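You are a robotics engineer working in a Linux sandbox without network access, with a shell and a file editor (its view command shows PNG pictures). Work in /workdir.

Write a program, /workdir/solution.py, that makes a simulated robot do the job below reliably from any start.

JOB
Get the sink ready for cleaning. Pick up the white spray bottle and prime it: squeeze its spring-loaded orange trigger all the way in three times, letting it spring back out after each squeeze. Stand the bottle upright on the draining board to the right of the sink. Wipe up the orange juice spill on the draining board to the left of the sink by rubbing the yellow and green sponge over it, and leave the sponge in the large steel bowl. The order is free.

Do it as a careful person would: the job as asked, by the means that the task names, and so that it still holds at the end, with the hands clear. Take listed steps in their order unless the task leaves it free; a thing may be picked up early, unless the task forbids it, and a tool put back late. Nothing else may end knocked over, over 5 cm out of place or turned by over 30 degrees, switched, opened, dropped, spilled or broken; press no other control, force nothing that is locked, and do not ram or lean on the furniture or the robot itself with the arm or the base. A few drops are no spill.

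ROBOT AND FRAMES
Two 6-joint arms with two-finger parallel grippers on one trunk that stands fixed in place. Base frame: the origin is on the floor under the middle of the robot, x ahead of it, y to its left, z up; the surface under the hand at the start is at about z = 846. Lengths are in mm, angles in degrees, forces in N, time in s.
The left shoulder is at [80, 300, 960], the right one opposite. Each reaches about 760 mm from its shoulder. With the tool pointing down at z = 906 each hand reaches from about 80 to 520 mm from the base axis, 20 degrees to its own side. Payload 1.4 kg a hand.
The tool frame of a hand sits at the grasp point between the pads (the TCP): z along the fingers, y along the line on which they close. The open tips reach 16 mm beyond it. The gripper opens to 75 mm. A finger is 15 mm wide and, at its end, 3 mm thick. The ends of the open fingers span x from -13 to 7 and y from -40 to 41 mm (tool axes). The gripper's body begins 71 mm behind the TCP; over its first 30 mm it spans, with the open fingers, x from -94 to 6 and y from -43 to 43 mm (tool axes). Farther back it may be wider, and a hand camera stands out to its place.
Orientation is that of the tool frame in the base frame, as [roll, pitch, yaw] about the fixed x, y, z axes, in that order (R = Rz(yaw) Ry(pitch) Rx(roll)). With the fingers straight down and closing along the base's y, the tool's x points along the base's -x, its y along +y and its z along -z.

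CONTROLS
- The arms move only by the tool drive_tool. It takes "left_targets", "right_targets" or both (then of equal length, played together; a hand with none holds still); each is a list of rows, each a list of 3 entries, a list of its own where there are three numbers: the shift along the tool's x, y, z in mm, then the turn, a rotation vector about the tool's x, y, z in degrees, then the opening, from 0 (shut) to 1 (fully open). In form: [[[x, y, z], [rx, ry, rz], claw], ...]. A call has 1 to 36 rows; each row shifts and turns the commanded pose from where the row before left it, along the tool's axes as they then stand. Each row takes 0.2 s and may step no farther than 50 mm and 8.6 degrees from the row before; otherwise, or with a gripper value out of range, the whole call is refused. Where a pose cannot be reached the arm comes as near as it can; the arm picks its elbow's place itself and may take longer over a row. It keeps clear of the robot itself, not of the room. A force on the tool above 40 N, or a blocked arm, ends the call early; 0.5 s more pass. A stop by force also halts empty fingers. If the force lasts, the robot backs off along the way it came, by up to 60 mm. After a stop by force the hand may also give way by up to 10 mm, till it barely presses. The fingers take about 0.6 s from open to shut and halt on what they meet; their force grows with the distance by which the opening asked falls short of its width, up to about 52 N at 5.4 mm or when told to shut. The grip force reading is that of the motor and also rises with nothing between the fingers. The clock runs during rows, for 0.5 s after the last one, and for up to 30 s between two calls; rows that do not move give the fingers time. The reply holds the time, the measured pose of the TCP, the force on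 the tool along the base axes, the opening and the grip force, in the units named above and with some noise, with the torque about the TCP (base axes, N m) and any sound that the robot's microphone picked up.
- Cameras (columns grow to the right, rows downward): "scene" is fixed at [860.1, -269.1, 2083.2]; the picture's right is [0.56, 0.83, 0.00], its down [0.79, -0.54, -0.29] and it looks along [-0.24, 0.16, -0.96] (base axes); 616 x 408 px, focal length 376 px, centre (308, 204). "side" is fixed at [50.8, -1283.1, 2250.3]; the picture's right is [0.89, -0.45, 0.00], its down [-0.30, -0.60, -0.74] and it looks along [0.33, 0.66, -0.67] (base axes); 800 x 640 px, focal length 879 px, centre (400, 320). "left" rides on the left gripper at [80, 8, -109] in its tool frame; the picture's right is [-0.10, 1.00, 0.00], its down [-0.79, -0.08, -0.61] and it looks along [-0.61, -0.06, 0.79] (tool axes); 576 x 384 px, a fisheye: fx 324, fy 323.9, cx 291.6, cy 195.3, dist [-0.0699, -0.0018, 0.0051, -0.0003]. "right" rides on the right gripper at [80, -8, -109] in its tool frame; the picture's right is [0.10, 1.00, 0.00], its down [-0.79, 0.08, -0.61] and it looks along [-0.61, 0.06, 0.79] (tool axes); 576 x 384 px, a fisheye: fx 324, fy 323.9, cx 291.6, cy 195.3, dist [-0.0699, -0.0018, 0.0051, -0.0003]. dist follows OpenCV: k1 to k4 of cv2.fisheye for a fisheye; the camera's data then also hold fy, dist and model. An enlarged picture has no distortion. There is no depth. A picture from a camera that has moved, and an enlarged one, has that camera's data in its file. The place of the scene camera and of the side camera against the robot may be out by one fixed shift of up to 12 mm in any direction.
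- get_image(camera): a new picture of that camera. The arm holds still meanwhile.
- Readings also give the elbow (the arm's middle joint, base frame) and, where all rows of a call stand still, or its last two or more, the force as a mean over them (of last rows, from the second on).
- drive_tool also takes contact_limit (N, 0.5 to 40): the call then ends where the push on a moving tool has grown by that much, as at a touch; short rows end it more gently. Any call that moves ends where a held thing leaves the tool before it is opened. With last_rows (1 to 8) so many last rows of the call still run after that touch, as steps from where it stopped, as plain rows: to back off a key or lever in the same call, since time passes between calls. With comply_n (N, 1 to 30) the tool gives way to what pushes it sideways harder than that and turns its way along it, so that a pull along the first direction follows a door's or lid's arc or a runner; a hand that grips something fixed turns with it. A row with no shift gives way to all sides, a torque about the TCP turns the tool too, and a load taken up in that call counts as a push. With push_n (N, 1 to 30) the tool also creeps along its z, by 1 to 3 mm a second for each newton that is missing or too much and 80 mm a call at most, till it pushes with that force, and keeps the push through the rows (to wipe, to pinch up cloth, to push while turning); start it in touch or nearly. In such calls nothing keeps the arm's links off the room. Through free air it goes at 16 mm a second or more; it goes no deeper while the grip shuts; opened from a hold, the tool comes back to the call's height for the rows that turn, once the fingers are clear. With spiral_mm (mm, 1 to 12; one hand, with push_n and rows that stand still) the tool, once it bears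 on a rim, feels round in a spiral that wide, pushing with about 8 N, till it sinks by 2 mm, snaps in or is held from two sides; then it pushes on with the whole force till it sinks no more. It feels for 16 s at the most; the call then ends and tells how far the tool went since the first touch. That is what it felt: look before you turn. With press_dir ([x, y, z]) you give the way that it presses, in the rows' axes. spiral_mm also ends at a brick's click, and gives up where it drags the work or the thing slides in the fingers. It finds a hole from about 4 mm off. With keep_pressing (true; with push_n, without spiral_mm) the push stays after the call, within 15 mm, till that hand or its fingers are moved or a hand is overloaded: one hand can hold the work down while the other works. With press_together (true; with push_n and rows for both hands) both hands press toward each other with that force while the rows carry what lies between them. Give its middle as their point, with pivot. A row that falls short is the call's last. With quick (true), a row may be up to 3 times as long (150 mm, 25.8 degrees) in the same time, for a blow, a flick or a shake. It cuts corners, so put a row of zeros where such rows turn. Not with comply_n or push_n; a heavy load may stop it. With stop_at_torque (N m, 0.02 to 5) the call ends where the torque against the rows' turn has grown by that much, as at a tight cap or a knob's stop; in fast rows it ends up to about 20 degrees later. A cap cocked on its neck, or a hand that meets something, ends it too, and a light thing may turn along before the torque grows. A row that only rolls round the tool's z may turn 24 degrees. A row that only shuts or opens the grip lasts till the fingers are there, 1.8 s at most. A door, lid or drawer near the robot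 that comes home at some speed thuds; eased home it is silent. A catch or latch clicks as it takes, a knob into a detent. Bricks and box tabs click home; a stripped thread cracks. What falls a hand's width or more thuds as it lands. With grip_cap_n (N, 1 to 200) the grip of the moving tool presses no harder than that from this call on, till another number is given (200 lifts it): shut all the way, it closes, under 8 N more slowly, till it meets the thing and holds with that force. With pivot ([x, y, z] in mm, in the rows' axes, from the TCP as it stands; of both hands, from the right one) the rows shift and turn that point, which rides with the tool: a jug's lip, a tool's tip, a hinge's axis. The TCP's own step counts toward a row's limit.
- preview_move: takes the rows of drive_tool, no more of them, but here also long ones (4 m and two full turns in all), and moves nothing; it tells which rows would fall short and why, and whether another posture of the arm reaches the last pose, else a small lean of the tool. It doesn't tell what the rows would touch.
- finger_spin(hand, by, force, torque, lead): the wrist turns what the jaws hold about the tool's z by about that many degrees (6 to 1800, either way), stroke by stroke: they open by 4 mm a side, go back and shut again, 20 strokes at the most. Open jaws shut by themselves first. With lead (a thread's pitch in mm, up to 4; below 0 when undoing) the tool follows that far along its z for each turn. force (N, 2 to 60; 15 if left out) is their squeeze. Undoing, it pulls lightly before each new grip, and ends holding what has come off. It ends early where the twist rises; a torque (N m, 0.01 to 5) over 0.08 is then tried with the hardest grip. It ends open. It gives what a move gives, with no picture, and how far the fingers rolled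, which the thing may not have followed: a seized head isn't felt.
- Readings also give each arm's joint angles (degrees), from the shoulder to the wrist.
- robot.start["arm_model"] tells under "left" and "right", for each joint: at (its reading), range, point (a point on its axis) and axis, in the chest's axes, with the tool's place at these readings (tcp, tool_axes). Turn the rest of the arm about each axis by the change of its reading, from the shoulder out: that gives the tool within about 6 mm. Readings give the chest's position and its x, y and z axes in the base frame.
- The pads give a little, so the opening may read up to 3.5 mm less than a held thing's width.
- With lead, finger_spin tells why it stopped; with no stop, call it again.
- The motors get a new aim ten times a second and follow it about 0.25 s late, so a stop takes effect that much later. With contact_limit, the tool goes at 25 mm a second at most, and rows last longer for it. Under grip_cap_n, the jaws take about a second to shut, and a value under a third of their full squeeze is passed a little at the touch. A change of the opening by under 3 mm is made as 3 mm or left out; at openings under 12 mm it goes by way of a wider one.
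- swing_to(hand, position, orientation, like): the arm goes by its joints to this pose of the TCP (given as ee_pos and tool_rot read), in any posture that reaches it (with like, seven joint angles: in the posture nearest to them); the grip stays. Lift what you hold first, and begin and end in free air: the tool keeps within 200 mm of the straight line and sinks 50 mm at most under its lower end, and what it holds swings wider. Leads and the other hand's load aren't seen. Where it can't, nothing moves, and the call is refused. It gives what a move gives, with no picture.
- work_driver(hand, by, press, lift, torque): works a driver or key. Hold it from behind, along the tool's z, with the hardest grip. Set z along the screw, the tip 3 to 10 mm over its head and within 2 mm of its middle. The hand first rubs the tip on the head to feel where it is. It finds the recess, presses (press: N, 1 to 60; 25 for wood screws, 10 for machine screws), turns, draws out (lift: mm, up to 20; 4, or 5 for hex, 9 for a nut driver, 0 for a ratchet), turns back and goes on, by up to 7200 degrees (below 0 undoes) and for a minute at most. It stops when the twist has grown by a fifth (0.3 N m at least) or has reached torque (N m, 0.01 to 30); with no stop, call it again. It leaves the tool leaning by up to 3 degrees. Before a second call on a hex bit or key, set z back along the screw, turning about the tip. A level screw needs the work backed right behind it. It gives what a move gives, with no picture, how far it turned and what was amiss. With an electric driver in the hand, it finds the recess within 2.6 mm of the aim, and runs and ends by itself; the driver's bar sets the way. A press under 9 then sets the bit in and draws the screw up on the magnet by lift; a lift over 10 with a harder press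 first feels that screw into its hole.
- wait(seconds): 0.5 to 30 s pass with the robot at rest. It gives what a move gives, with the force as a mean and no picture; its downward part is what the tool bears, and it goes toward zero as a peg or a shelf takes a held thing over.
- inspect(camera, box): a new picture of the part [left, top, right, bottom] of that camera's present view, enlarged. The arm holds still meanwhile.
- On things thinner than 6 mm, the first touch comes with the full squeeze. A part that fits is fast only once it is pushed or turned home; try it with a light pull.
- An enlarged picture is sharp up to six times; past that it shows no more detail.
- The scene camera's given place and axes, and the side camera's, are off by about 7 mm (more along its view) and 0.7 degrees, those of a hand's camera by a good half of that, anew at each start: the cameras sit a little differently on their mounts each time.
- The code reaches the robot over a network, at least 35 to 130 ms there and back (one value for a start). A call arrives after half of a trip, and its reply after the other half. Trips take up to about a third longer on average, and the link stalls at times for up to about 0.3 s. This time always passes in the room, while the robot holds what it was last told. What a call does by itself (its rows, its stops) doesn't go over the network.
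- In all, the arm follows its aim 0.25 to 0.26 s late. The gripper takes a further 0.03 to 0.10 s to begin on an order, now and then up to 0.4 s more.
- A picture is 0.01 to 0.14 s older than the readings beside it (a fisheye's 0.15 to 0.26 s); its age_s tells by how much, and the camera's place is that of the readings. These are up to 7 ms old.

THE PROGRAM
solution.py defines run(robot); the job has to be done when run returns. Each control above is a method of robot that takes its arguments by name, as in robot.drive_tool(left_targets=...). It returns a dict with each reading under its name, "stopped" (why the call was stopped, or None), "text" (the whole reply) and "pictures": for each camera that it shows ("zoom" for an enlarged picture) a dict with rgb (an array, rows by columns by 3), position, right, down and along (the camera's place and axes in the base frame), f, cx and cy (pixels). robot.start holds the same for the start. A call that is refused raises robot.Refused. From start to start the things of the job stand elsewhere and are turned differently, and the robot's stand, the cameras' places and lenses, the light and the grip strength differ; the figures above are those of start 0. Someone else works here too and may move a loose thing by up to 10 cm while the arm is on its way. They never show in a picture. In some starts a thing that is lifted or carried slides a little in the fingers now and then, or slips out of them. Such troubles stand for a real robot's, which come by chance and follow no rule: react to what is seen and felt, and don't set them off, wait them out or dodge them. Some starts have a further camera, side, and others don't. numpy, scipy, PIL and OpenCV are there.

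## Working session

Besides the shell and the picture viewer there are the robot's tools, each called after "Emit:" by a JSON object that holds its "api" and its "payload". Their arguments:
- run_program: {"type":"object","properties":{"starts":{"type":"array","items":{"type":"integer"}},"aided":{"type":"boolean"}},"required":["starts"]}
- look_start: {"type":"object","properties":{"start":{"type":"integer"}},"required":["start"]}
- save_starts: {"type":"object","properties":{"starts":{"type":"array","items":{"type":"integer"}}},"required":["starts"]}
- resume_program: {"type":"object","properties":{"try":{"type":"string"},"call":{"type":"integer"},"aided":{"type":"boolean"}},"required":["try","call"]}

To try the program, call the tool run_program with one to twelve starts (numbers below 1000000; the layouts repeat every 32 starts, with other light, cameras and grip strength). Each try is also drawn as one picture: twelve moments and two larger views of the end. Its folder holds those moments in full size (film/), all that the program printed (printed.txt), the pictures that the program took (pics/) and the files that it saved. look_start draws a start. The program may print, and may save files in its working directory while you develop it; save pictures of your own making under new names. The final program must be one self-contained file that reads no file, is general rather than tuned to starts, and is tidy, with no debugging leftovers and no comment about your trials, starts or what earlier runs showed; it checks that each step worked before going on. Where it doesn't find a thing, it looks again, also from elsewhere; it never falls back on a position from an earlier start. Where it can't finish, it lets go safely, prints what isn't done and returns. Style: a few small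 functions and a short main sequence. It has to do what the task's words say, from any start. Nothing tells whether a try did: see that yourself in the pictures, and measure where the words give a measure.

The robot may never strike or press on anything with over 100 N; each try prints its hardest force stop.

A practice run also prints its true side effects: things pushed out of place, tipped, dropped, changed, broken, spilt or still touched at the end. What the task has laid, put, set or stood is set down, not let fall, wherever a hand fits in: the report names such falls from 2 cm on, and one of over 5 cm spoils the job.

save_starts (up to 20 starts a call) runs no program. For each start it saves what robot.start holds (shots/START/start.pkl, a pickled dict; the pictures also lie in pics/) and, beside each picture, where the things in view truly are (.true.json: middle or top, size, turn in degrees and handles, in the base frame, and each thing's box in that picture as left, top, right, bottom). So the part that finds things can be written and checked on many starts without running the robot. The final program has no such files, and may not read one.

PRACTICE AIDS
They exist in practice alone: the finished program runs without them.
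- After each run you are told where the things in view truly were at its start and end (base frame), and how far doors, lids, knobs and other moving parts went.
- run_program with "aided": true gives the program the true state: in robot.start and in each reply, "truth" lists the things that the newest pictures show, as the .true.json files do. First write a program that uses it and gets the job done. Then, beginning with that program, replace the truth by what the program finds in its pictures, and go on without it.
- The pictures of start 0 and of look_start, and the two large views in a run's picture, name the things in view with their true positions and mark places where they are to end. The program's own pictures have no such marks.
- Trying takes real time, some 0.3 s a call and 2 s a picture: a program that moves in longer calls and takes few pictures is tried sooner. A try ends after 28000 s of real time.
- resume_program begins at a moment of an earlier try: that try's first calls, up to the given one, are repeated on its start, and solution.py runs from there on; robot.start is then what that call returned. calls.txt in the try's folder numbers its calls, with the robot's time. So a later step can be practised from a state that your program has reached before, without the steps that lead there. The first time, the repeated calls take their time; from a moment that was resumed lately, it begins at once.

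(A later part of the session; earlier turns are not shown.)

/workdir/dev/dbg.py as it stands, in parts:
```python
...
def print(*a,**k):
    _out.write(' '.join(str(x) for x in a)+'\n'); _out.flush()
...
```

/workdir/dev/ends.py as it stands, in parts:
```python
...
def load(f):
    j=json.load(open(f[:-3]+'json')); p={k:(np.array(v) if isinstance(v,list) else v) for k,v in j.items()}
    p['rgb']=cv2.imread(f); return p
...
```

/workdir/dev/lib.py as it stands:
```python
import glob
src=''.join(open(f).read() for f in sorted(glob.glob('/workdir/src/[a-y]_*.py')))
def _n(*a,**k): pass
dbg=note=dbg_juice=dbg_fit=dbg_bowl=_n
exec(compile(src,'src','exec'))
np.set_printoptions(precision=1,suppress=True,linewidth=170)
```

Emit:
{"api": "run_program", "payload": {"starts": [1617,1651,1684,1717,1750,1784,1817,1850,1883,1917,1950], "aided": false}}

```text
start 1617: the program ran to its end; ended at 280 s after 152 calls; force stops 0; side effects: none; picture: runs/046_start1617/film.png
truly, at the start (base frame, mm): spray bottle middle [522.0, 44.0, 832.0], turned 104.0 degrees; spray bottle trigger middle [530.0, 8.0, 922.0], turned to -0.0 degrees (shut 0.0, open 20.0); right draining board top [605.0, -335.0, 846.0], turned -90.0 degrees; sponge middle [389.0, 485.0, 862.0]; large steel bowl middle [675.0, 471.0, 919.0], turned -90.0 degrees; black cupboard door middle [321.0, 331.0, 473.0], turned to 0.0 degrees (shut 0.0, open 92.0); white cupboard door middle [321.0, -211.0, 473.0], turned to 0.0 degrees (shut 0.0, open 110.0)
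truly, at the end (base frame, mm): spray bottle middle [499.0, -333.0, 981.0], turned -180.0 degrees; spray bottle trigger middle [536.0, -333.0, 1072.0], turned to -0.0 degrees (shut 0.0, open 20.0); right draining board top [605.0, -335.0, 846.0], turned -90.0 degrees; sponge middle [710.0, 430.0, 871.0]; large steel bowl middle [675.0, 471.0, 919.0], turned -90.0 degrees; stop cock middle [203.0, 652.0, 1160.0], turned to 90.0 degrees (shut 0.0, open 90.0)
truly, parts that move: spray bottle trigger turns from 0 (shut) to 20 (open) degrees: -0 at the start, -0 to 20 on the way, -0 at the end; black cupboard door turns from 0 (shut) to 92 (open) degrees: 0 at the start, 0 to 0 on the way, 0 at the end; white cupboard door turns from 0 (shut) to 110 (open) degrees: 0 at the start, 0 to 0 on the way, 0 at the end; stop cock turns from 0 (shut) to 90 (open) degrees: 90 at the start, 90 to 90 on the way, 90 at the end; tap lever turns from 0 (shut) to 90 (open) degrees: 0 at the start, 0 to 0 on the way, 0 at the end

start 1651: the program ran to its end; ended at 212 s after 119 calls; force stops 0; side effects: none; picture: runs/046_start1651/film.png
truly, at the start (base frame, mm): spray bottle middle [647.0, -44.0, 832.0], turned -101.0 degrees; spray bottle trigger middle [655.0, -8.0, 922.0], turned to -0.0 degrees (shut 0.0, open 20.0); right draining board top [655.0, -335.0, 846.0], turned -90.0 degrees; sponge middle [436.0, 463.0, 862.0]; large steel bowl middle [725.0, 471.0, 919.0], turned -90.0 degrees; black cupboard door middle [371.0, 331.0, 473.0], turned to 0.0 degrees (shut 0.0, open 92.0); white cupboard door middle [371.0, -211.0, 473.0], turned to 0.0 degrees (shut 0.0, open 110.0)
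truly, at the end (base frame, mm): spray bottle middle [585.0, -324.0, 981.0], turned 177.0 degrees; spray bottle trigger middle [622.0, -326.0, 1072.0], turned to -0.0 degrees (shut 0.0, open 20.0); right draining board top [655.0, -335.0, 846.0], turned -90.0 degrees; sponge middle [790.0, 448.0, 875.0]; large steel bowl middle [725.0, 471.0, 919.0], turned -90.0 degrees; stop cock middle [253.0, 652.0, 1160.0], turned to 90.0 degrees (shut 0.0, open 90.0)
truly, parts that move: spray bottle trigger turns from 0 (shut) to 20 (open) degrees: -0 at the start, -0 to 20 on the way, -0 at the end; black cupboard door turns from 0 (shut) to 92 (open) degrees: 0 at the start, 0 to 0 on the way, 0 at the end; white cupboard door turns from 0 (shut) to 110 (open) degrees: 0 at the start, 0 to 0 on the way, 0 at the end; stop cock turns from 0 (shut) to 90 (open) degrees: 90 at the start, 90 to 90 on the way, 90 at the end; tap lever turns from 0 (shut) to 90 (open) degrees: 0 at the start, 0 to 0 on the way, 0 at the end; socket switch turns from -9 (shut) to 9 (open) degrees: -9 at the start, -9 to -9 on the way, -9 at the end

start 1684: the program ran to its end; ended at 271 s after 148 calls; force stops 0; side effects: none; picture: runs/046_start1684/film.png
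truly, at the start (base frame, mm): spray bottle middle [559.0, 3.0, 832.0], turned 104.0 degrees; spray bottle trigger middle [567.0, -33.0, 922.0], turned to -0.0 degrees (shut 0.0, open 20.0); right draining board top [655.0, -385.0, 846.0], turned -90.0 degrees; sponge middle [445.0, 423.0, 863.0]; large steel bowl middle [725.0, 421.0, 919.0], turned -90.0 degrees; black cupboard door middle [371.0, 281.0, 473.0], turned to 0.0 degrees (shut 0.0, open 92.0); white cupboard door middle [371.0, -261.0, 473.0], turned to 0.0 degrees (shut 0.0, open 110.0); stop cock middle [253.0, 602.0, 1160.0], turned to 90.0 degrees (shut 0.0, open 90.0)
truly, at the end (base frame, mm): spray bottle middle [575.0, -377.0, 981.0], turned -179.0 degrees; spray bottle trigger middle [612.0, -376.0, 1072.0], turned to -0.0 degrees (shut 0.0, open 20.0); right draining board top [655.0, -385.0, 846.0], turned -90.0 degrees; sponge middle [799.0, 431.0, 875.0]; large steel bowl middle [725.0, 421.0, 919.0], turned -90.0 degrees; stop cock middle [253.0, 602.0, 1160.0], turned to 90.0 degrees (shut 0.0, open 90.0)
truly, parts that move: spray bottle trigger turns from 0 (shut) to 20 (open) degrees: -0 at the start, -0 to 20 on the way, -0 at the end; black cupboard door turns from 0 (shut) to 92 (open) degrees: 0 at the start, 0 to 0 on the way, 0 at the end; white cupboard door turns from 0 (shut) to 110 (open) degrees: 0 at the start, 0 to 0 on the way, 0 at the end; stop cock turns from 0 (shut) to 90 (open) degrees: 90 at the start, 90 to 90 on the way, 90 at the end; tap lever turns from 0 (shut) to 90 (open) degrees: 0 at the start, 0 to 0 on the way, 0 at the end

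start 1717: the program ran to its end; ended at 250 s after 143 calls; force stops 0; side effects: none; picture: runs/046_start1717/film.png
truly, at the start (base frame, mm): spray bottle middle [576.0, -117.0, 832.0], turned -137.0 degrees; spray bottle trigger middle [603.0, -92.0, 922.0], turned to -0.0 degrees (shut 0.0, open 20.0); right draining board top [605.0, -435.0, 846.0], turned -90.0 degrees; sponge middle [393.0, 401.0, 863.0]; large steel bowl middle [675.0, 371.0, 919.0], turned -90.0 degrees; black cupboard door middle [321.0, 231.0, 473.0], turned to 0.0 degrees (shut 0.0, open 92.0); white cupboard door middle [321.0, -311.0, 473.0], turned to 0.0 degrees (shut 0.0, open 110.0); stop cock middle [203.0, 552.0, 1160.0], turned to 90.0 degrees (shut 0.0, open 90.0)
truly, at the end (base frame, mm): spray bottle middle [520.0, -444.0, 981.0], turned -179.0 degrees; spray bottle trigger middle [557.0, -444.0, 1072.0], turned to -0.0 degrees (shut 0.0, open 20.0); right draining board top [605.0, -435.0, 846.0], turned -90.0 degrees; sponge middle [757.0, 374.0, 874.0]; large steel bowl middle [690.0, 365.0, 919.0], turned -83.0 degrees; stop cock middle [203.0, 552.0, 1160.0], turned to 90.0 degrees (shut 0.0, open 90.0)
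truly, parts that move: spray bottle trigger turns from 0 (shut) to 20 (open) degrees: -0 at the start, -0 to 20 on the way, -0 at the end; black cupboard door turns from 0 (shut) to 92 (open) degrees: 0 at the start, 0 to 0 on the way, 0 at the end; white cupboard door turns from 0 (shut) to 110 (open) degrees: 0 at the start, 0 to 0 on the way, 0 at the end; stop cock turns from 0 (shut) to 90 (open) degrees: 90 at the start, 90 to 90 on the way, 90 at the end; tap lever turns from 0 (shut) to 90 (open) degrees: 0 at the start, 0 to 0 on the way, 0 at the end

start 1750: the program ran to its end; ended at 199 s after 119 calls; force stops 0; side effects: none; picture: runs/046_start1750/film.png
truly, at the start (base frame, mm): spray bottle middle [568.0, -7.0, 832.0], turned 143.0 degrees; spray bottle trigger middle [597.0, -29.0, 922.0], turned to -0.0 degrees (shut 0.0, open 20.0); right draining board top [605.0, -335.0, 846.0], turned -90.0 degrees; sponge middle [405.0, 515.0, 863.0]; large steel bowl middle [675.0, 471.0, 919.0], turned -90.0 degrees; black cupboard door middle [321.0, 331.0, 473.0], turned to 0.0 degrees (shut 0.0, open 92.0); white cupboard door middle [321.0, -211.0, 473.0], turned to 0.0 degrees (shut 0.0, open 110.0)
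truly, at the end (base frame, mm): spray bottle middle [523.0, -325.0, 981.0], turned 179.0 degrees; spray bottle trigger middle [560.0, -326.0, 1072.0], turned to -0.0 degrees (shut 0.0, open 20.0); right draining board top [605.0, -335.0, 846.0], turned -90.0 degrees; sponge middle [728.0, 465.0, 870.0]; large steel bowl middle [675.0, 471.0, 919.0], turned -90.0 degrees; stop cock middle [203.0, 652.0, 1160.0], turned to 90.0 degrees (shut 0.0, open 90.0)
truly, parts that move: spray bottle trigger turns from 0 (shut) to 20 (open) degrees: -0 at the start, -0 to 20 on the way, -0 at the end; black cupboard door turns from 0 (shut) to 92 (open) degrees: 0 at the start, 0 to 0 on the way, 0 at the end; white cupboard door turns from 0 (shut) to 110 (open) degrees: 0 at the start, 0 to 0 on the way, 0 at the end; stop cock turns from 0 (shut) to 90 (open) degrees: 90 at the start, 90 to 90 on the way, 90 at the end; tap lever turns from 0 (shut) to 90 (open) degrees: 0 at the start, 0 to 0 on the way, 0 at the end

start 1784: the program ran to its end; ended at 189 s after 118 calls; force stops 0; side effects: none; picture: runs/046_start1784/film.png
truly, at the start (base frame, mm): spray bottle middle [516.0, 32.0, 832.0], turned -132.0 degrees; spray bottle trigger middle [540.0, 59.0, 922.0], turned to -0.0 degrees (shut 0.0, open 20.0); right draining board top [605.0, -335.0, 846.0], turned -90.0 degrees; sponge middle [406.0, 549.0, 863.0]; large steel bowl middle [675.0, 471.0, 919.0], turned -90.0 degrees; black cupboard door middle [321.0, 331.0, 473.0], turned to 0.0 degrees (shut 0.0, open 92.0); white cupboard door middle [321.0, -211.0, 473.0], turned to 0.0 degrees (shut 0.0, open 110.0)
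truly, at the end (base frame, mm): spray bottle middle [519.0, -330.0, 981.0], turned -179.0 degrees; spray bottle trigger middle [555.0, -329.0, 1072.0], turned to -0.0 degrees (shut 0.0, open 20.0); right draining board top [605.0, -335.0, 846.0], turned -90.0 degrees; sponge middle [737.0, 471.0, 873.0]; large steel bowl middle [675.0, 471.0, 919.0], turned -90.0 degrees; stop cock middle [203.0, 652.0, 1160.0], turned to 90.0 degrees (shut 0.0, open 90.0)
truly, parts that move: spray bottle trigger turns from 0 (shut) to 20 (open) degrees: -0 at the start, -0 to 20 on the way, -0 at the end; black cupboard door turns from 0 (shut) to 92 (open) degrees: 0 at the start, 0 to 0 on the way, 0 at the end; white cupboard door turns from 0 (shut) to 110 (open) degrees: 0 at the start, 0 to 0 on the way, 0 at the end; stop cock turns from 0 (shut) to 90 (open) degrees: 90 at the start, 90 to 90 on the way, 90 at the end; tap lever turns from 0 (shut) to 90 (open) degrees: 0 at the start, 0 to 0 on the way, 0 at the end

start 1817: the program ran to its end; ended at 297 s after 161 calls; force stops 0; side effects: none; picture: runs/046_start1817/film.png
truly, at the start (base frame, mm): spray bottle middle [556.0, 34.0, 832.0], turned -27.0 degrees; spray bottle trigger middle [523.0, 51.0, 922.0], turned to -0.0 degrees (shut 0.0, open 20.0); right draining board top [605.0, -285.0, 846.0], turned -90.0 degrees; sponge middle [397.0, 588.0, 863.0]; large steel bowl middle [675.0, 521.0, 919.0], turned -90.0 degrees; black cupboard door middle [321.0, 381.0, 473.0], turned to 0.0 degrees (shut 0.0, open 92.0); white cupboard door middle [321.0, -161.0, 473.0], turned to 0.0 degrees (shut 0.0, open 110.0)
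truly, at the end (base frame, mm): spray bottle middle [523.0, -279.0, 981.0], turned 180.0 degrees; spray bottle trigger middle [560.0, -279.0, 1072.0], turned to -0.0 degrees (shut 0.0, open 20.0); right draining board top [605.0, -285.0, 846.0], turned -90.0 degrees; sponge middle [736.0, 530.0, 886.0]; large steel bowl middle [675.0, 521.0, 919.0], turned -90.0 degrees
truly, parts that move: spray bottle trigger turns from 0 (shut) to 20 (open) degrees: -0 at the start, -0 to 20 on the way, -0 at the end; black cupboard door turns from 0 (shut) to 92 (open) degrees: 0 at the start, 0 to 0 on the way, 0 at the end; white cupboard door turns from 0 (shut) to 110 (open) degrees: 0 at the start, 0 to 0 on the way, 0 at the end; stop cock turns from 0 (shut) to 90 (open) degrees: 90 at the start, 90 to 90 on the way, 90 at the end; tap lever turns from 0 (shut) to 90 (open) degrees: 0 at the start, 0 to 0 on the way, 0 at the end

start 1850: the program ran to its end; ended at 282 s after 149 calls; force stops 0; side effects: none; picture: runs/046_start1850/film.png
truly, at the start (base frame, mm): spray bottle middle [618.0, -67.0, 832.0], turned 101.0 degrees; spray bottle trigger middle [626.0, -103.0, 922.0], turned to -0.0 degrees (shut 0.0, open 20.0); right draining board top [605.0, -335.0, 846.0], turned -90.0 degrees; sponge middle [409.0, 555.0, 864.0]; large steel bowl middle [675.0, 471.0, 919.0], turned -90.0 degrees; black cupboard door middle [321.0, 331.0, 473.0], turned to 0.0 degrees (shut 0.0, open 92.0)
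truly, at the end (base frame, mm): spray bottle middle [512.0, -348.0, 981.0], turned -179.0 degrees; spray bottle trigger middle [548.0, -347.0, 1072.0], turned to -0.0 degrees (shut 0.0, open 20.0); right draining board top [605.0, -335.0, 846.0], turned -90.0 degrees; sponge middle [717.0, 433.0, 872.0]; large steel bowl middle [675.0, 471.0, 919.0], turned -90.0 degrees; stop cock middle [203.0, 652.0, 1160.0], turned to 90.0 degrees (shut 0.0, open 90.0)
truly, parts that move: spray bottle trigger turns from 0 (shut) to 20 (open) degrees: -0 at the start, -0 to 20 on the way, -0 at the end; black cupboard door turns from 0 (shut) to 92 (open) degrees: 0 at the start, 0 to 0 on the way, 0 at the end; stop cock turns from 0 (shut) to 90 (open) degrees: 90 at the start, 90 to 90 on the way, 90 at the end; white cupboard door turns from 0 (shut) to 110 (open) degrees: 0 at the start, 0 to 0 on the way, 0 at the end; tap lever turns from 0 (shut) to 90 (open) degrees: 0 at the start, 0 to 0 on the way, 0 at the end

start 1883: the program ran to its end; ended at 278 s after 150 calls; force stops 0; side effects: none; picture: runs/046_start1883/film.png
truly, at the start (base frame, mm): spray bottle middle [708.0, 28.0, 832.0], turned -4.0 degrees; spray bottle trigger middle [671.0, 31.0, 922.0], turned to -0.0 degrees (shut 0.0, open 20.0); right draining board top [655.0, -335.0, 846.0], turned -90.0 degrees; sponge middle [449.0, 552.0, 863.0]; large steel bowl middle [725.0, 471.0, 919.0], turned -90.0 degrees; black cupboard door middle [371.0, 331.0, 473.0], turned to 0.0 degrees (shut 0.0, open 92.0); white cupboard door middle [371.0, -211.0, 473.0], turned to 0.0 degrees (shut 0.0, open 110.0)
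truly, at the end (base frame, mm): spray bottle middle [571.0, -331.0, 981.0], turned -180.0 degrees; spray bottle trigger middle [608.0, -331.0, 1072.0], turned to -0.0 degrees (shut 0.0, open 20.0); right draining board top [655.0, -335.0, 846.0], turned -90.0 degrees; sponge middle [786.0, 434.0, 876.0]; large steel bowl middle [725.0, 471.0, 919.0], turned -90.0 degrees; stop cock middle [253.0, 652.0, 1160.0], turned to 90.0 degrees (shut 0.0, open 90.0)
truly, parts that move: spray bottle trigger turns from 0 (shut) to 20 (open) degrees: -0 at the start, -0 to 20 on the way, -0 at the end; black cupboard door turns from 0 (shut) to 92 (open) degrees: 0 at the start, 0 to 0 on the way, 0 at the end; white cupboard door turns from 0 (shut) to 110 (open) degrees: 0 at the start, 0 to 0 on the way, 0 at the end; stop cock turns from 0 (shut) to 90 (open) degrees: 90 at the start, 90 to 90 on the way, 90 at the end; tap lever turns from 0 (shut) to 90 (open) degrees: 0 at the start, 0 to 0 on the way, 0 at the end; socket switch turns from -9 (shut) to 9 (open) degrees: -9 at the start, -9 to -9 on the way, -9 at the end

start 1917: the program ran to its end; ended at 256 s after 146 calls; force stops 0; side effects: none; picture: runs/046_start1917/film.png
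truly, at the start (base frame, mm): spray bottle middle [559.0, -40.0, 832.0], turned 140.0 degrees; spray bottle trigger middle [587.0, -63.0, 922.0], turned to -0.0 degrees (shut 0.0, open 20.0); right draining board top [655.0, -335.0, 846.0], turned -90.0 degrees; sponge middle [439.0, 548.0, 864.0]; large steel bowl middle [725.0, 471.0, 919.0], turned -90.0 degrees; black cupboard door middle [371.0, 331.0, 473.0], turned to 0.0 degrees (shut 0.0, open 92.0); white cupboard door middle [371.0, -211.0, 473.0], turned to 0.0 degrees (shut 0.0, open 110.0)
truly, at the end (base frame, mm): spray bottle middle [586.0, -346.0, 981.0], turned 179.0 degrees; spray bottle trigger middle [623.0, -346.0, 1072.0], turned to -0.0 degrees (shut 0.0, open 20.0); right draining board top [655.0, -335.0, 846.0], turned -90.0 degrees; sponge middle [788.0, 458.0, 873.0]; large steel bowl middle [726.0, 471.0, 919.0], turned -90.0 degrees; stop cock middle [253.0, 652.0, 1160.0], turned to 90.0 degrees (shut 0.0, open 90.0)
truly, parts that move: spray bottle trigger turns from 0 (shut) to 20 (open) degrees: -0 at the start, -0 to 20 on the way, -0 at the end; black cupboard door turns from 0 (shut) to 92 (open) degrees: 0 at the start, 0 to 0 on the way, 0 at the end; white cupboard door turns from 0 (shut) to 110 (open) degrees: 0 at the start, 0 to 0 on the way, 0 at the end; stop cock turns from 0 (shut) to 90 (open) degrees: 90 at the start, 90 to 90 on the way, 90 at the end; tap lever turns from 0 (shut) to 90 (open) degrees: 0 at the start, 0 to 0 on the way, 0 at the end; socket switch turns from -9 (shut) to 9 (open) degrees: -9 at the start, -9 to -9 on the way, -9 at the end

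start 1950: the program ran to its end; ended at 216 s after 127 calls; force stops 0; side effects: none; picture: runs/046_start1950/film.png
truly, at the start (base frame, mm): spray bottle middle [589.0, -129.0, 832.0], turned 152.0 degrees; spray bottle trigger middle [622.0, -146.0, 922.0], turned to -0.0 degrees (shut 0.0, open 20.0); right draining board top [605.0, -435.0, 846.0], turned -90.0 degrees; sponge middle [394.0, 422.0, 863.0]; large steel bowl middle [675.0, 371.0, 919.0], turned -90.0 degrees; black cupboard door middle [321.0, 231.0, 473.0], turned to 0.0 degrees (shut 0.0, open 92.0); white cupboard door middle [321.0, -311.0, 473.0], turned to 0.0 degrees (shut 0.0, open 110.0); stop cock middle [203.0, 552.0, 1160.0], turned to 90.0 degrees (shut 0.0, open 90.0)
truly, at the end (base frame, mm): spray bottle middle [518.0, -431.0, 981.0], turned 180.0 degrees; spray bottle trigger middle [555.0, -431.0, 1072.0], turned to -0.0 degrees (shut 0.0, open 20.0); right draining board top [605.0, -435.0, 846.0], turned -90.0 degrees; sponge middle [735.0, 356.0, 872.0]; large steel bowl middle [675.0, 371.0, 919.0], turned -90.0 degrees
truly, parts that move: spray bottle trigger turns from 0 (shut) to 20 (open) degrees: -0 at the start, -0 to 20 on the way, -0 at the end; black cupboard door turns from 0 (shut) to 92 (open) degrees: 0 at the start, 0 to 0 on the way, 0 at the end; white cupboard door turns from 0 (shut) to 110 (open) degrees: 0 at the start, 0 to 0 on the way, 0 at the end; stop cock turns from 0 (shut) to 90 (open) degrees: 90 at the start, 90 to 90 on the way, 90 at the end; tap lever turns from 0 (shut) to 90 (open) degrees: 0 at the start, 0 to 0 on the way, 0 at the end
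```

```bash
cd /workdir && for d in runs/046_*; do echo "== $d: $(cat $d/printed.txt | tr '\n' '|')"; done; python3 dev/ends.py 046; cat dev/ends.py; ls runs/046_start1717 runs/046_start1717/film; grep -il "click" runs/046_*/calls.txt | wc -l; tail -30 runs/046_start1717/calls.txt | cut -c1-260
```

```text
== runs/046_start1617: 
== runs/046_start1651: 
== runs/046_start1684: 
== runs/046_start1717: 
== runs/046_start1750: 
== runs/046_start1784: 
== runs/046_start1817: 
== runs/046_start1850: 
== runs/046_start1883: 
== runs/046_start1917: 
== runs/046_start1950: 
exec(open('/workdir/dev/lib.py').read())
import json,sys
def load(f):
    j=json.load(open(f[:-3]+'json')); p={k:(np.array(v) if isinstance(v,list) else v) for k,v in j.items()}
    p['rgb']=cv2.imread(f); return p
T=[]
for d in sorted(glob.glob('runs/'+sys.argv[1]+'*')):
    if not glob.glob(d+'/film/*'): continue
    cam=load(sorted(glob.glob(d+'/pics/*_scene.png'))[1]); end=cv2.imread(sorted(glob.glob(d+'/film/*.png'))[-1])
    g=np.array([560,50,846.])+lattice((290,640,0),2.5).reshape(233,-1,3)
    a,b=[sample(cam,g,im)[::-1,::-1] for im in (cam['rgb'],end)]
    t=np.ascontiguousarray(np.hstack([a[:,:230],b])); cv2.putText(t,d.split('start')[1],(5,22),0,.7,(0,0,255),2); T.append(t)
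while len(T)%2: T.append(0*T[0])
cv2.imwrite('dev/m.png',np.vstack([np.hstack(T[i:i+2]) for i in range(0,len(T),2)]))
runs/046_start1717:
calls.txt
film
film.png
pics
printed.txt
solution.py

runs/046_start1717/film:
00_0s.png
01_17s.png
02_40s.png
03_63s.png
04_79s.png
05_97s.png
06_108s.png
07_134s.png
08_160s.png
09_194s.png
10_216s.png
11_250s.png
0
114 197.8 s drive_tool
115 197.9 s get_image
116 200.2 s drive_tool
117 201.0 s drive_tool
118 201.0 s get_image
119 204.0 s drive_tool
120 205.8 s drive_tool
121 213.6 s drive_tool
122 216.2 s drive_tool
123 217.8 s drive_tool
124 219.2 s drive_tool
125 220.0 s drive_tool
126 220.1 s get_image
127 222.4 s drive_tool
128 223.2 s drive_tool
129 223.2 s get_image
130 225.1 s drive_tool
131 225.9 s drive_tool
132 226.0 s get_image
133 233.5 s drive_tool
134 235.1 s drive_tool
135 236.8 s drive_tool
136 238.4 s drive_tool
137 239.4 s drive_tool
138 241.8 s drive_tool
139 245.0 s drive_tool
140 247.7 s drive_tool
141 248.4 s drive_tool
142 248.5 s get_image
143 250.0 s drive_tool
```

View /workdir/dev/m.png

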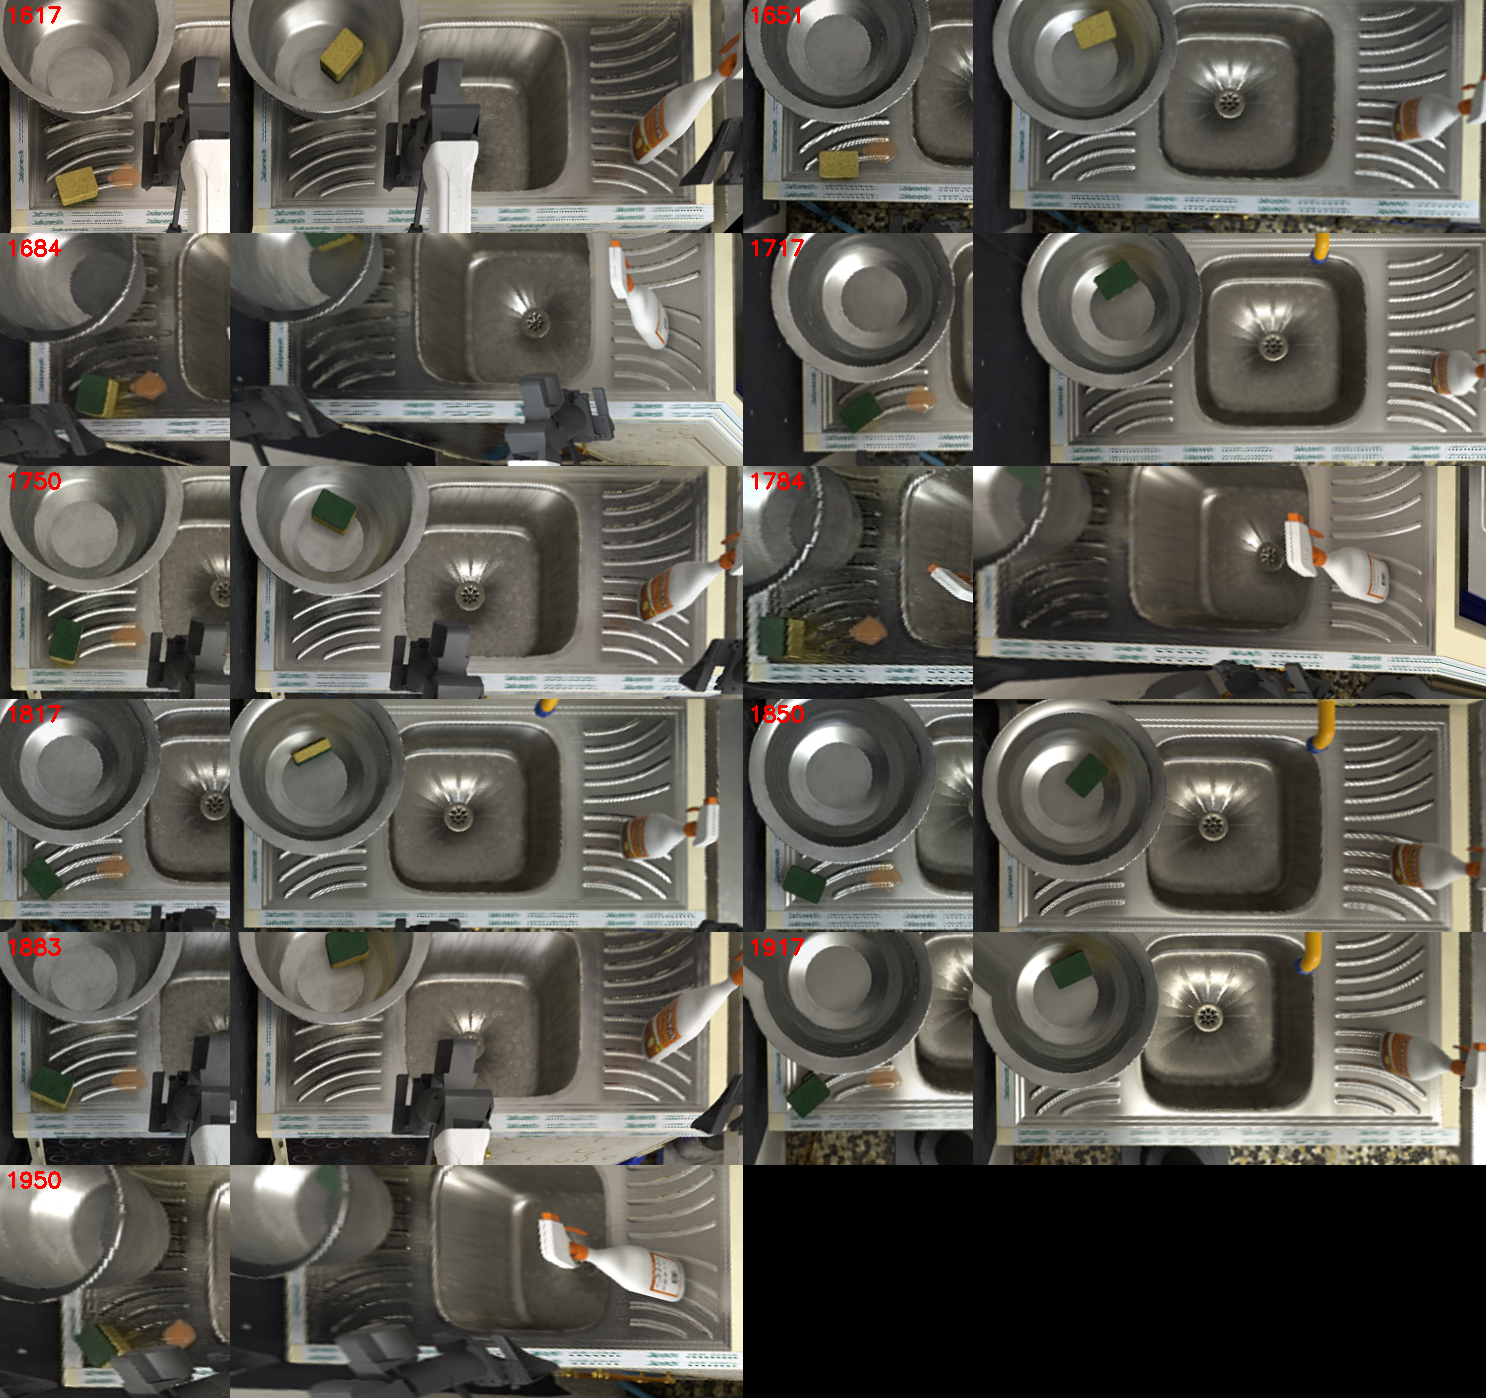

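```bash
cd /workdir && cat > dev/bowlwhen.py <<'E'
import cv2,glob,sys,numpy as np
d=sys.argv[1]
fs=sorted(glob.glob(d+'/film/*.png'))
ims=[cv2.imread(f) for f in fs]
print(ims[0].shape)
T=[]
for f,im in zip(fs,ims):
    t=im.copy(); cv2.putText(t,f.split('/')[-1],(5,22),0,.7,(0,0,255),2); T.append(t)
cv2.imwrite('dev/m.png',np.vstack([np.hstack(T[i:i+3]) for i in range(3,12,3)]))
E
python3 dev/bowlwhen.py runs/046_start1717; ls runs/046_start1717/pics | grep png | tr '\n' ' '; grep get_image runs/046_start1717/calls.txt | tr '\n' ';'
```

```text
(400, 640, 3)
000_left.png 000_right.png 000_scene.png 000_side.png 003_left.png 007_right.png 008_scene.png 009_side.png 012_left.png 017_right.png 022_right.png 026_right.png 029_right.png 034_right.png 046_left.png 051_left.png 054_left.png 085_right.png 090_left.png 094_left.png 098_left.png 102_left.png 120_left.png 124_left.png 128_left.png 132_left.png 139_left.png 142_left.png 152_left.png 155_left.png 158_left.png 170_left.png 3 2.9 s get_image;6 6.6 s get_image;7 7.4 s get_image;8 7.5 s get_image;11 10.4 s get_image;15 19.8 s get_image;19 36.3 s get_image;22 41.2 s get_image;25 44.1 s get_image;29 48.1 s get_image;39 64.8 s get_image;43 68.9 s get_image;46 71.8 s get_image;70 109.0 s get_image;74 116.1 s get_image;77 121.8 s get_image;80 134.5 s get_image;84 138.6 s get_image;99 162.7 s get_image;102 169.4 s get_image;105 183.0 s get_image;109 187.8 s get_image;115 197.9 s get_image;118 201.0 s get_image;126 220.1 s get_image;129 223.2 s get_image;132 226.0 s get_image;142 248.5 s get_image;
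```

View /workdir/dev/m.png

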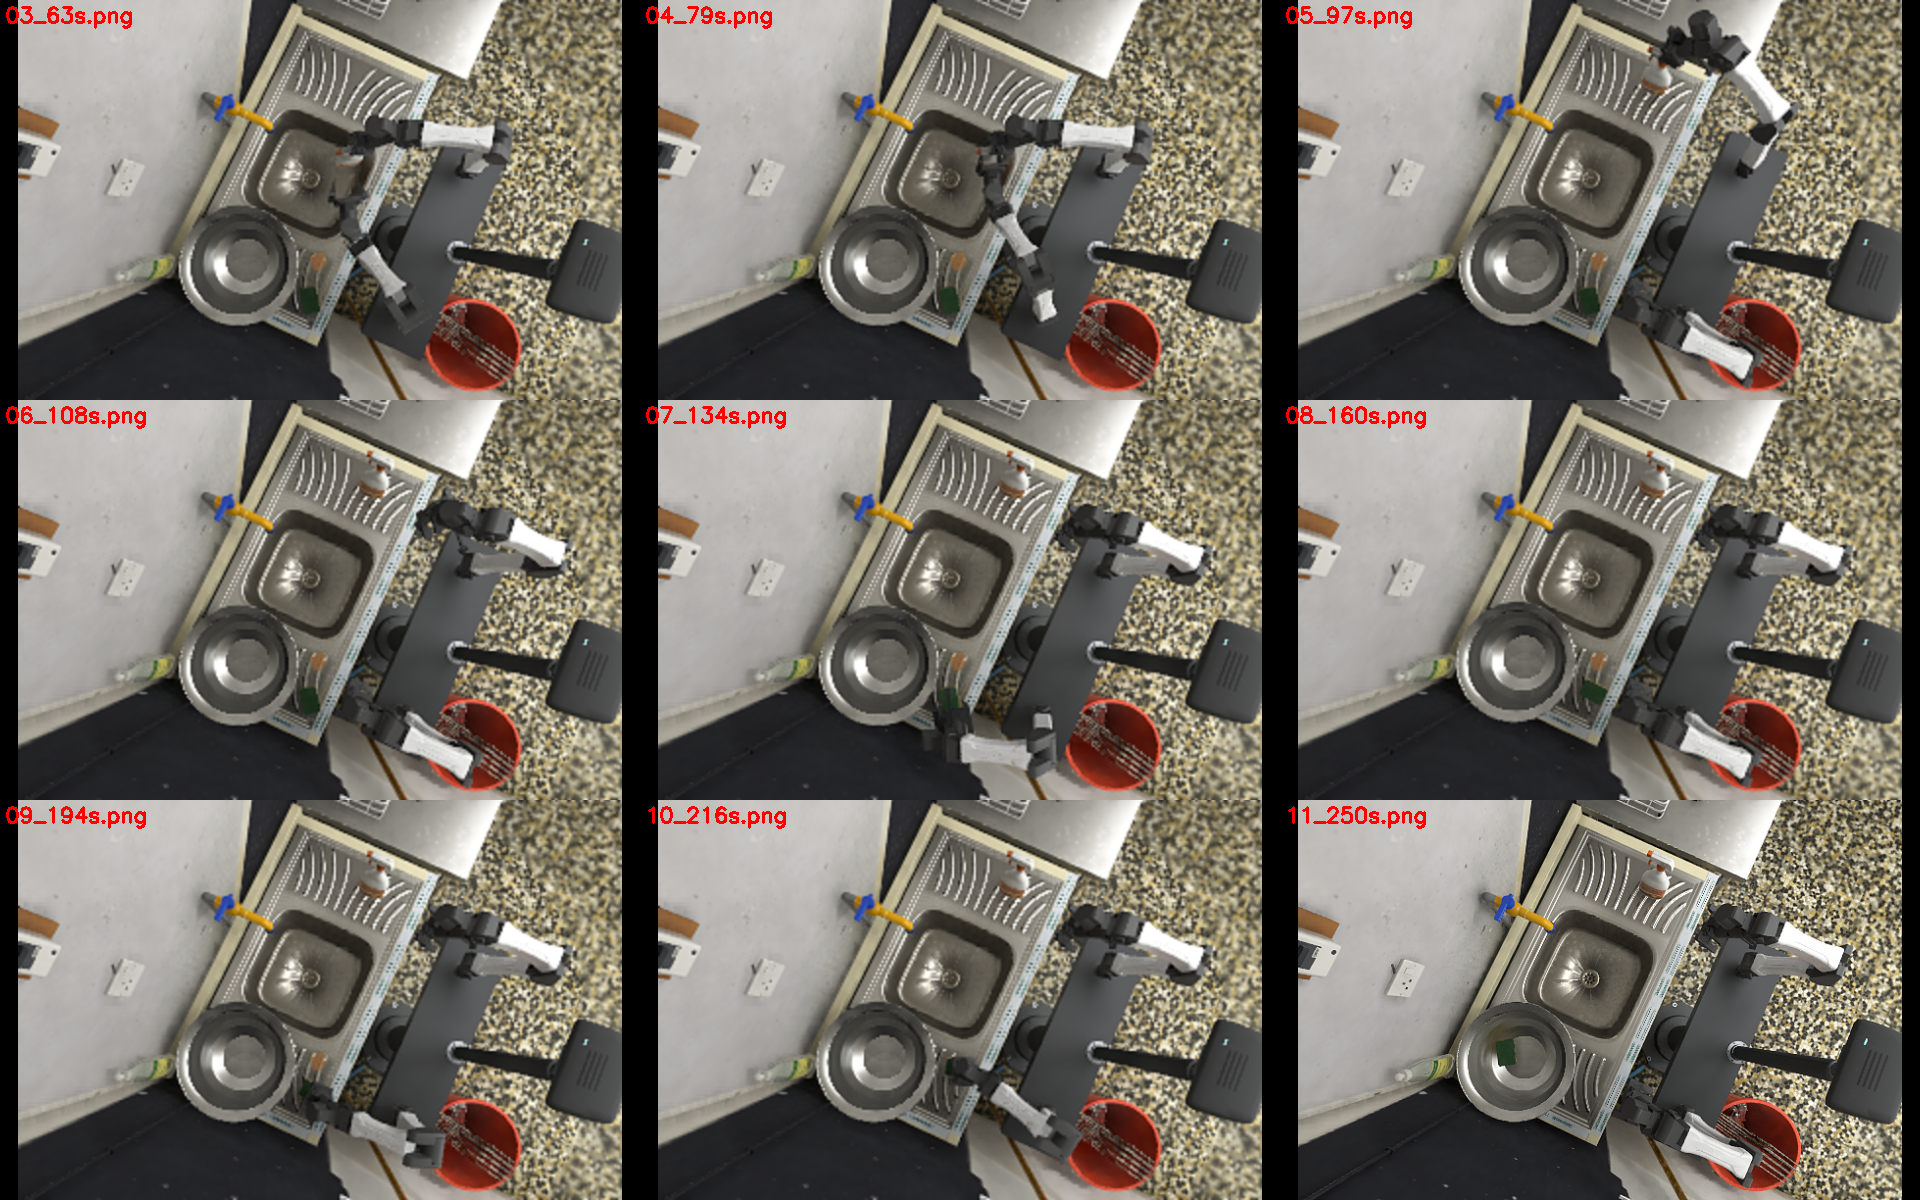

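```bash
cd /workdir && sed -n 78,100p runs/046_start1717/calls.txt; cat > solution.py <<'E'
def run(robot):
    s = robot.start
    print({k: s[k] for k in ("time", "left_ee_pos", "left_tool_rot", "left_ft_force", "left_gripper_width")})
    for c in ("scene", "side", "left"):
        robot.get_image(camera=c)
    robot.inspect(camera="scene", box=[150, 190, 370, 370])
E
```

```text
78 133.7 s drive_tool
79 134.4 s drive_tool
80 134.5 s get_image
81 137.0 s drive_tool
82 137.8 s drive_tool
83 138.6 s drive_tool
84 138.6 s get_image
85 141.8 s drive_tool
86 142.6 s drive_tool
87 145.3 s drive_tool
88 146.9 s drive_tool
89 151.6 s drive_tool
90 152.3 s drive_tool
91 154.5 s drive_tool
92 155.3 s drive_tool
93 156.5 s drive_tool
94 157.9 s drive_tool
95 158.6 s drive_tool
96 160.4 s drive_tool
97 161.9 s drive_tool
98 162.7 s drive_tool
99 162.7 s get_image
100 168.6 s drive_tool
```

Emit:
{"api": "resume_program", "payload": {"try": "046_start1717", "call": 84}}

```text
start 1717: the program ran to its end; ended at 139 s after 4 calls; force stops 0; side effects: sponge was laid on the spill, not wiped over it; picture: runs/047_start1717/film.png
truly, at the start (base frame, mm): spray bottle middle [576.0, -117.0, 832.0], turned -137.0 degrees; spray bottle trigger middle [603.0, -92.0, 922.0], turned to -0.0 degrees (shut 0.0, open 20.0); right draining board top [605.0, -435.0, 846.0], turned -90.0 degrees; sponge middle [393.0, 401.0, 863.0]; large steel bowl middle [675.0, 371.0, 919.0], turned -90.0 degrees; black cupboard door middle [321.0, 231.0, 473.0], turned to 0.0 degrees (shut 0.0, open 92.0); white cupboard door middle [321.0, -311.0, 473.0], turned to 0.0 degrees (shut 0.0, open 110.0); stop cock middle [203.0, 552.0, 1160.0], turned to 90.0 degrees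 (shut 0.0, open 90.0)
truly, at the end (base frame, mm): spray bottle middle [520.0, -444.0, 981.0], turned -179.0 degrees; spray bottle trigger middle [557.0, -444.0, 1072.0], turned to -0.0 degrees (shut 0.0, open 20.0); right draining board top [605.0, -435.0, 846.0], turned -90.0 degrees; sponge middle [393.0, 401.0, 863.0]; large steel bowl middle [675.0, 371.0, 919.0], turned -90.0 degrees; stop cock middle [203.0, 552.0, 1160.0], turned to 90.0 degrees (shut 0.0, open 90.0)
truly, parts that move: spray bottle trigger turns from 0 (shut) to 20 (open) degrees: -0 at the start, -0 to 20 on the way, -0 at the end; black cupboard door turns from 0 (shut) to 92 (open) degrees: 0 at the start, 0 to 0 on the way, 0 at the end; white cupboard door turns from 0 (shut) to 110 (open) degrees: 0 at the start, 0 to 0 on the way, 0 at the end; stop cock turns from 0 (shut) to 90 (open) degrees: 90 at the start, 90 to 90 on the way, 90 at the end; tap lever turns from 0 (shut) to 90 (open) degrees: 0 at the start, 0 to 0 on the way, 0 at the end
{'time': 138.6, 'left_ee_pos': [402.4, 401.5, 917.7], 'left_tool_rot': [179.9, -9.9, -51.5], 'left_ft_force': [-1.5, 0.3, 0.6], 'left_gripper_width': 75.1}
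```

Emit:
{"api": "resume_program", "payload": {"try": "046_start1717", "call": 88}}

```text
start 1717: the program ran to its end; ended at 147 s after 4 calls; force stops 0; side effects: sponge is still touched; sponge was laid on the spill, not wiped over it; picture: runs/048_start1717/film.png
truly, at the start (base frame, mm): spray bottle middle [576.0, -117.0, 832.0], turned -137.0 degrees; spray bottle trigger middle [603.0, -92.0, 922.0], turned to -0.0 degrees (shut 0.0, open 20.0); right draining board top [605.0, -435.0, 846.0], turned -90.0 degrees; sponge middle [393.0, 401.0, 863.0]; large steel bowl middle [675.0, 371.0, 919.0], turned -90.0 degrees; black cupboard door middle [321.0, 231.0, 473.0], turned to 0.0 degrees (shut 0.0, open 92.0); white cupboard door middle [321.0, -311.0, 473.0], turned to 0.0 degrees (shut 0.0, open 110.0); stop cock middle [203.0, 552.0, 1160.0], turned to 90.0 degrees (shut 0.0, open 90.0)
truly, at the end (base frame, mm): spray bottle middle [520.0, -444.0, 981.0], turned -179.0 degrees; spray bottle trigger middle [557.0, -444.0, 1072.0], turned to -0.0 degrees (shut 0.0, open 20.0); right draining board top [605.0, -435.0, 846.0], turned -90.0 degrees; sponge middle [388.0, 406.0, 925.0]; large steel bowl middle [675.0, 371.0, 919.0], turned -90.0 degrees; stop cock middle [203.0, 552.0, 1160.0], turned to 90.0 degrees (shut 0.0, open 90.0)
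truly, parts that move: spray bottle trigger turns from 0 (shut) to 20 (open) degrees: -0 at the start, -0 to -0 on the way, -0 at the end; black cupboard door turns from 0 (shut) to 92 (open) degrees: 0 at the start, 0 to 0 on the way, 0 at the end; white cupboard door turns from 0 (shut) to 110 (open) degrees: 0 at the start, 0 to 0 on the way, 0 at the end; stop cock turns from 0 (shut) to 90 (open) degrees: 90 at the start, 90 to 90 on the way, 90 at the end
{'time': 146.9, 'left_ee_pos': [399.6, 398.3, 944.9], 'left_tool_rot': [178.5, -10.1, -50.8], 'left_ft_force': [0.3, -0.7, -2.8], 'left_gripper_width': 52.9}
```

Emit:
{"api": "resume_program", "payload": {"try": "046_start1717", "call": 92}}

```text
start 1717: the program ran to its end; ended at 156 s after 4 calls; force stops 0; side effects: sponge is still touched; sponge was laid on the spill, not wiped over it; picture: runs/049_start1717/film.png
truly, at the start (base frame, mm): spray bottle middle [576.0, -117.0, 832.0], turned -137.0 degrees; spray bottle trigger middle [603.0, -92.0, 922.0], turned to -0.0 degrees (shut 0.0, open 20.0); right draining board top [605.0, -435.0, 846.0], turned -90.0 degrees; sponge middle [393.0, 401.0, 863.0]; large steel bowl middle [675.0, 371.0, 919.0], turned -90.0 degrees; black cupboard door middle [321.0, 231.0, 473.0], turned to 0.0 degrees (shut 0.0, open 92.0); white cupboard door middle [321.0, -311.0, 473.0], turned to 0.0 degrees (shut 0.0, open 110.0); stop cock middle [203.0, 552.0, 1160.0], turned to 90.0 degrees (shut 0.0, open 90.0)
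truly, at the end (base frame, mm): spray bottle middle [520.0, -444.0, 981.0], turned -179.0 degrees; spray bottle trigger middle [557.0, -444.0, 1072.0], turned to -0.0 degrees (shut 0.0, open 20.0); right draining board top [605.0, -435.0, 846.0], turned -90.0 degrees; sponge middle [395.0, 368.0, 864.0]; large steel bowl middle [686.0, 365.0, 919.0], turned -83.0 degrees; stop cock middle [203.0, 552.0, 1160.0], turned to 90.0 degrees (shut 0.0, open 90.0); black cupboard door middle [321.0, 231.0, 473.0], turned to 0.0 degrees (shut 0.0, open 92.0)
truly, parts that move: spray bottle trigger turns from 0 (shut) to 20 (open) degrees: -0 at the start, -0 to -0 on the way, -0 at the end; black cupboard door turns from 0 (shut) to 92 (open) degrees: 0 at the start, 0 to 0 on the way, 0 at the end; white cupboard door turns from 0 (shut) to 110 (open) degrees: 0 at the start, 0 to 0 on the way, 0 at the end; stop cock turns from 0 (shut) to 90 (open) degrees: 90 at the start, 90 to 90 on the way, 90 at the end
{'time': 155.3, 'left_ee_pos': [376.2, 368.7, 882.1], 'left_tool_rot': [-179.8, -10.1, -179.8], 'left_ft_force': [1.6, 0.8, -0.4], 'left_gripper_width': 52.9}
```

```bash
cd /workdir && cp dev/final_036.py solution.py && ls -d runs/04[7-9]* && cat runs/04[7-9]*/printed.txt
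```

```text
runs/047_start1717
runs/048_start1717
runs/049_start1717
{'time': 138.6, 'left_ee_pos': [402.4, 401.5, 917.7], 'left_tool_rot': [179.9, -9.9, -51.5], 'left_ft_force': [-1.5, 0.3, 0.6], 'left_gripper_width': 75.1}
{'time': 146.9, 'left_ee_pos': [399.6, 398.3, 944.9], 'left_tool_rot': [178.5, -10.1, -50.8], 'left_ft_force': [0.3, -0.7, -2.8], 'left_gripper_width': 52.9}
{'time': 155.3, 'left_ee_pos': [376.2, 368.7, 882.1], 'left_tool_rot': [-179.8, -10.1, -179.8], 'left_ft_force': [1.6, 0.8, -0.4], 'left_gripper_width': 52.9}
```

```bash
cd /workdir && ls src dev | tr '\n' ' '; echo; cat dev/final.sh dev/build.sh; cat dev/lib.py | head -30; ls shots | sort -n | tr '\n' ' '; python3 -c "
import json,glob
f=sorted(glob.glob('shots/21/pics/*.true.json'))
print(f); print(json.dumps(json.load(open(f[0])))[:1500])"
```

```text
dev: bowlwhen.py build.sh cam.py cb.py cb2.py data.py dbg.py e1.py e2.py e3.py e4.py e5.py e6.py e7.py e8.py e9.py eb.py ed.py ends.py final.sh final_036.py ik2.py ims.py kin.py lens_v.pkl lib.py lib0.py logm.py m.png m1.png m2.png mont.py pp.py r.sh refine.py s.sh sight1.py stiff.py summ.py surv.pkl surv.py surv1.py surv2.py t.py t1.py t_clear.py t_lens.py t_lens2.py t_sink2.py tb.py tb2.py tc.py tc2.py tdrop.py tf.py tk.py tl.py tl2.py tl3.py tl4.py tl5.py tp.py ts.py x_lift.py x_look.py x_pinch.py x_state.py  src: a_head.py b_cam.py c_fit.py d_hand.py e_find.py f_bottle.py g_sponge.py h_main.py 
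cd /workdir; cat src/[a-y]_*.py | grep -vE '^\s*(dbg|dbg_[a-z]+|note)\(' > solution.py; python3 -m py_compile solution.py
grep -nE 'dbg|note\(|TRUTH|truth' solution.py
python3 - <<'P'
import ast,builtins
s=open('/workdir/solution.py').read(); t=ast.parse(s)
for i,l in enumerate(s.split('\n'),1):
    if len(l)>120: print('long',i,len(l))
used={n.id for n in ast.walk(t) if isinstance(n,ast.Name) and isinstance(n.ctx,ast.Load)}|{n.attr for n in ast.walk(t) if isinstance(n,ast.Attribute) and isinstance(n.ctx,ast.Load)}
for n in ast.walk(t):
    if isinstance(n,(ast.FunctionDef,ast.ClassDef)) and n.name not in used and n.name not in('run','__init__'): print('unused def',n.name)
    if isinstance(n,ast.Attribute) and isinstance(n.ctx,ast.Store) and n.attr not in used: print('unused attr',n.attr)
    if isinstance(n,ast.FunctionDef):
        L={m.id for m in ast.walk(n) if isinstance(m,ast.Name) and isinstance(m.ctx,ast.Load)}
        S={m.id for m in ast.walk(n) if isinstance(m,ast.Name) and isinstance(m.ctx,ast.Store)}|{a.arg for a in n.args.args}
        for x in S-L-{'_','self'}: print('unused local',n.name,x)
for n in t.body:
    if isinstance(n,ast.Assign):
        for x in n.targets:
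            if isinstance(x,ast.Name) and x.id not in used: print('unused const',x.id)
    if isinstance(n,(ast.Import,ast.ImportFrom)):
        for a in n.names:
            if (a.asname or a.name) not in used: print('unused import',a.name)
print(len(s.split('\n')),'lines')
P
cd /workdir; cat src/[a-y]_*.py dev/dbg.py $1 > solution.py; python3 -m py_compile solution.py
import glob
src=''.join(open(f).read() for f in sorted(glob.glob('/workdir/src/[a-y]_*.py')))
def _n(*a,**k): pass
dbg=note=dbg_juice=dbg_fit=dbg_bowl=_n
exec(compile(src,'src','exec'))
np.set_printoptions(precision=1,suppress=True,linewidth=170)
0 1 2 3 4 5 6 7 8 9 10 11 12 13 14 15 16 17 18 19 20 21 22 23 24 25 26 27 28 29 30 32 33 34 35 36 37 38 39 40 41 42 43 44 45 46 47 48 49 50 51 ['shots/21/pics/000_left.true.json', 'shots/21/pics/000_right.true.json', 'shots/21/pics/000_scene.true.json', 'shots/21/pics/000_side.true.json']
{"time_s": 0.0, "things": [{"name": "spray bottle", "centre": [576.0, -117.0, 832.0], "size": [111.0, 58.0, 270.0], "yaw": -137.0, "tilt": 0, "foot_top_z": [697.0, 967.0], "box": [-41, 214, 132, 440]}, {"name": "spray bottle trigger", "centre": [603.0, -92.0, 922.0], "handles": [[608.0, -88.0, 917.0]], "moves": "turns", "axis": [-0.68, 0.73, 0.0], "pivot": [600.0, -95.0, 945.0], "now": -0.0, "shut_open": [0.0, 20.0], "box": [13, 340, 53, 390]}, {"name": "right draining board", "top": [605.0, -435.0, 846.0], "size": [250.0, 440.0], "yaw": -90.0}, {"name": "sponge", "centre": [393.0, 401.0, 863.0], "corners": [[444.0, 382.0, 876.0], [391.0, 455.0, 876.0], [342.0, 420.0, 876.0], [395.0, 347.0, 850.0]], "top_z": 878.0, "box": [387, 19, 578, 243]}, {"name": "large steel bowl", "centre": [675.0, 371.0, 919.0], "size": [407.0, 407.0, 145.0], "yaw": -90.0, "tilt": 0, "foot_top_z": [846.0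, 992.0], "box": [162, 275, 622, 477]}, {"name": "black cupboard door", "centre": [321.0, 231.0, 473.0], "handles": [[287.0, 2.0, 605.0]], "moves": "turns", "axis": [0.0, 0.0, -1.0], "pivot": [315.0, 498.0, 470.0], "now": 0.0, "shut_open": [0.0, 92.0]}, {"name": "white cupboard door", "centre": [321.0, -311.0, 473.0], "handles": [[287.0, -82.0, 600.0]], "moves": "turns", "axis": [0.0, 0.0, 1.0], "pivot": [315.0, -582.0, 470.0], "now": 0.0, "shut_open": [0.0, 110.0]}, {"name": "stop cock", "centre": [203.0, 552.0, 1160.0], "handles": [[203.0, 549.0, 1160.0]], "moves": "turns", "axis": [0.0, -1.0, 0.0],
```

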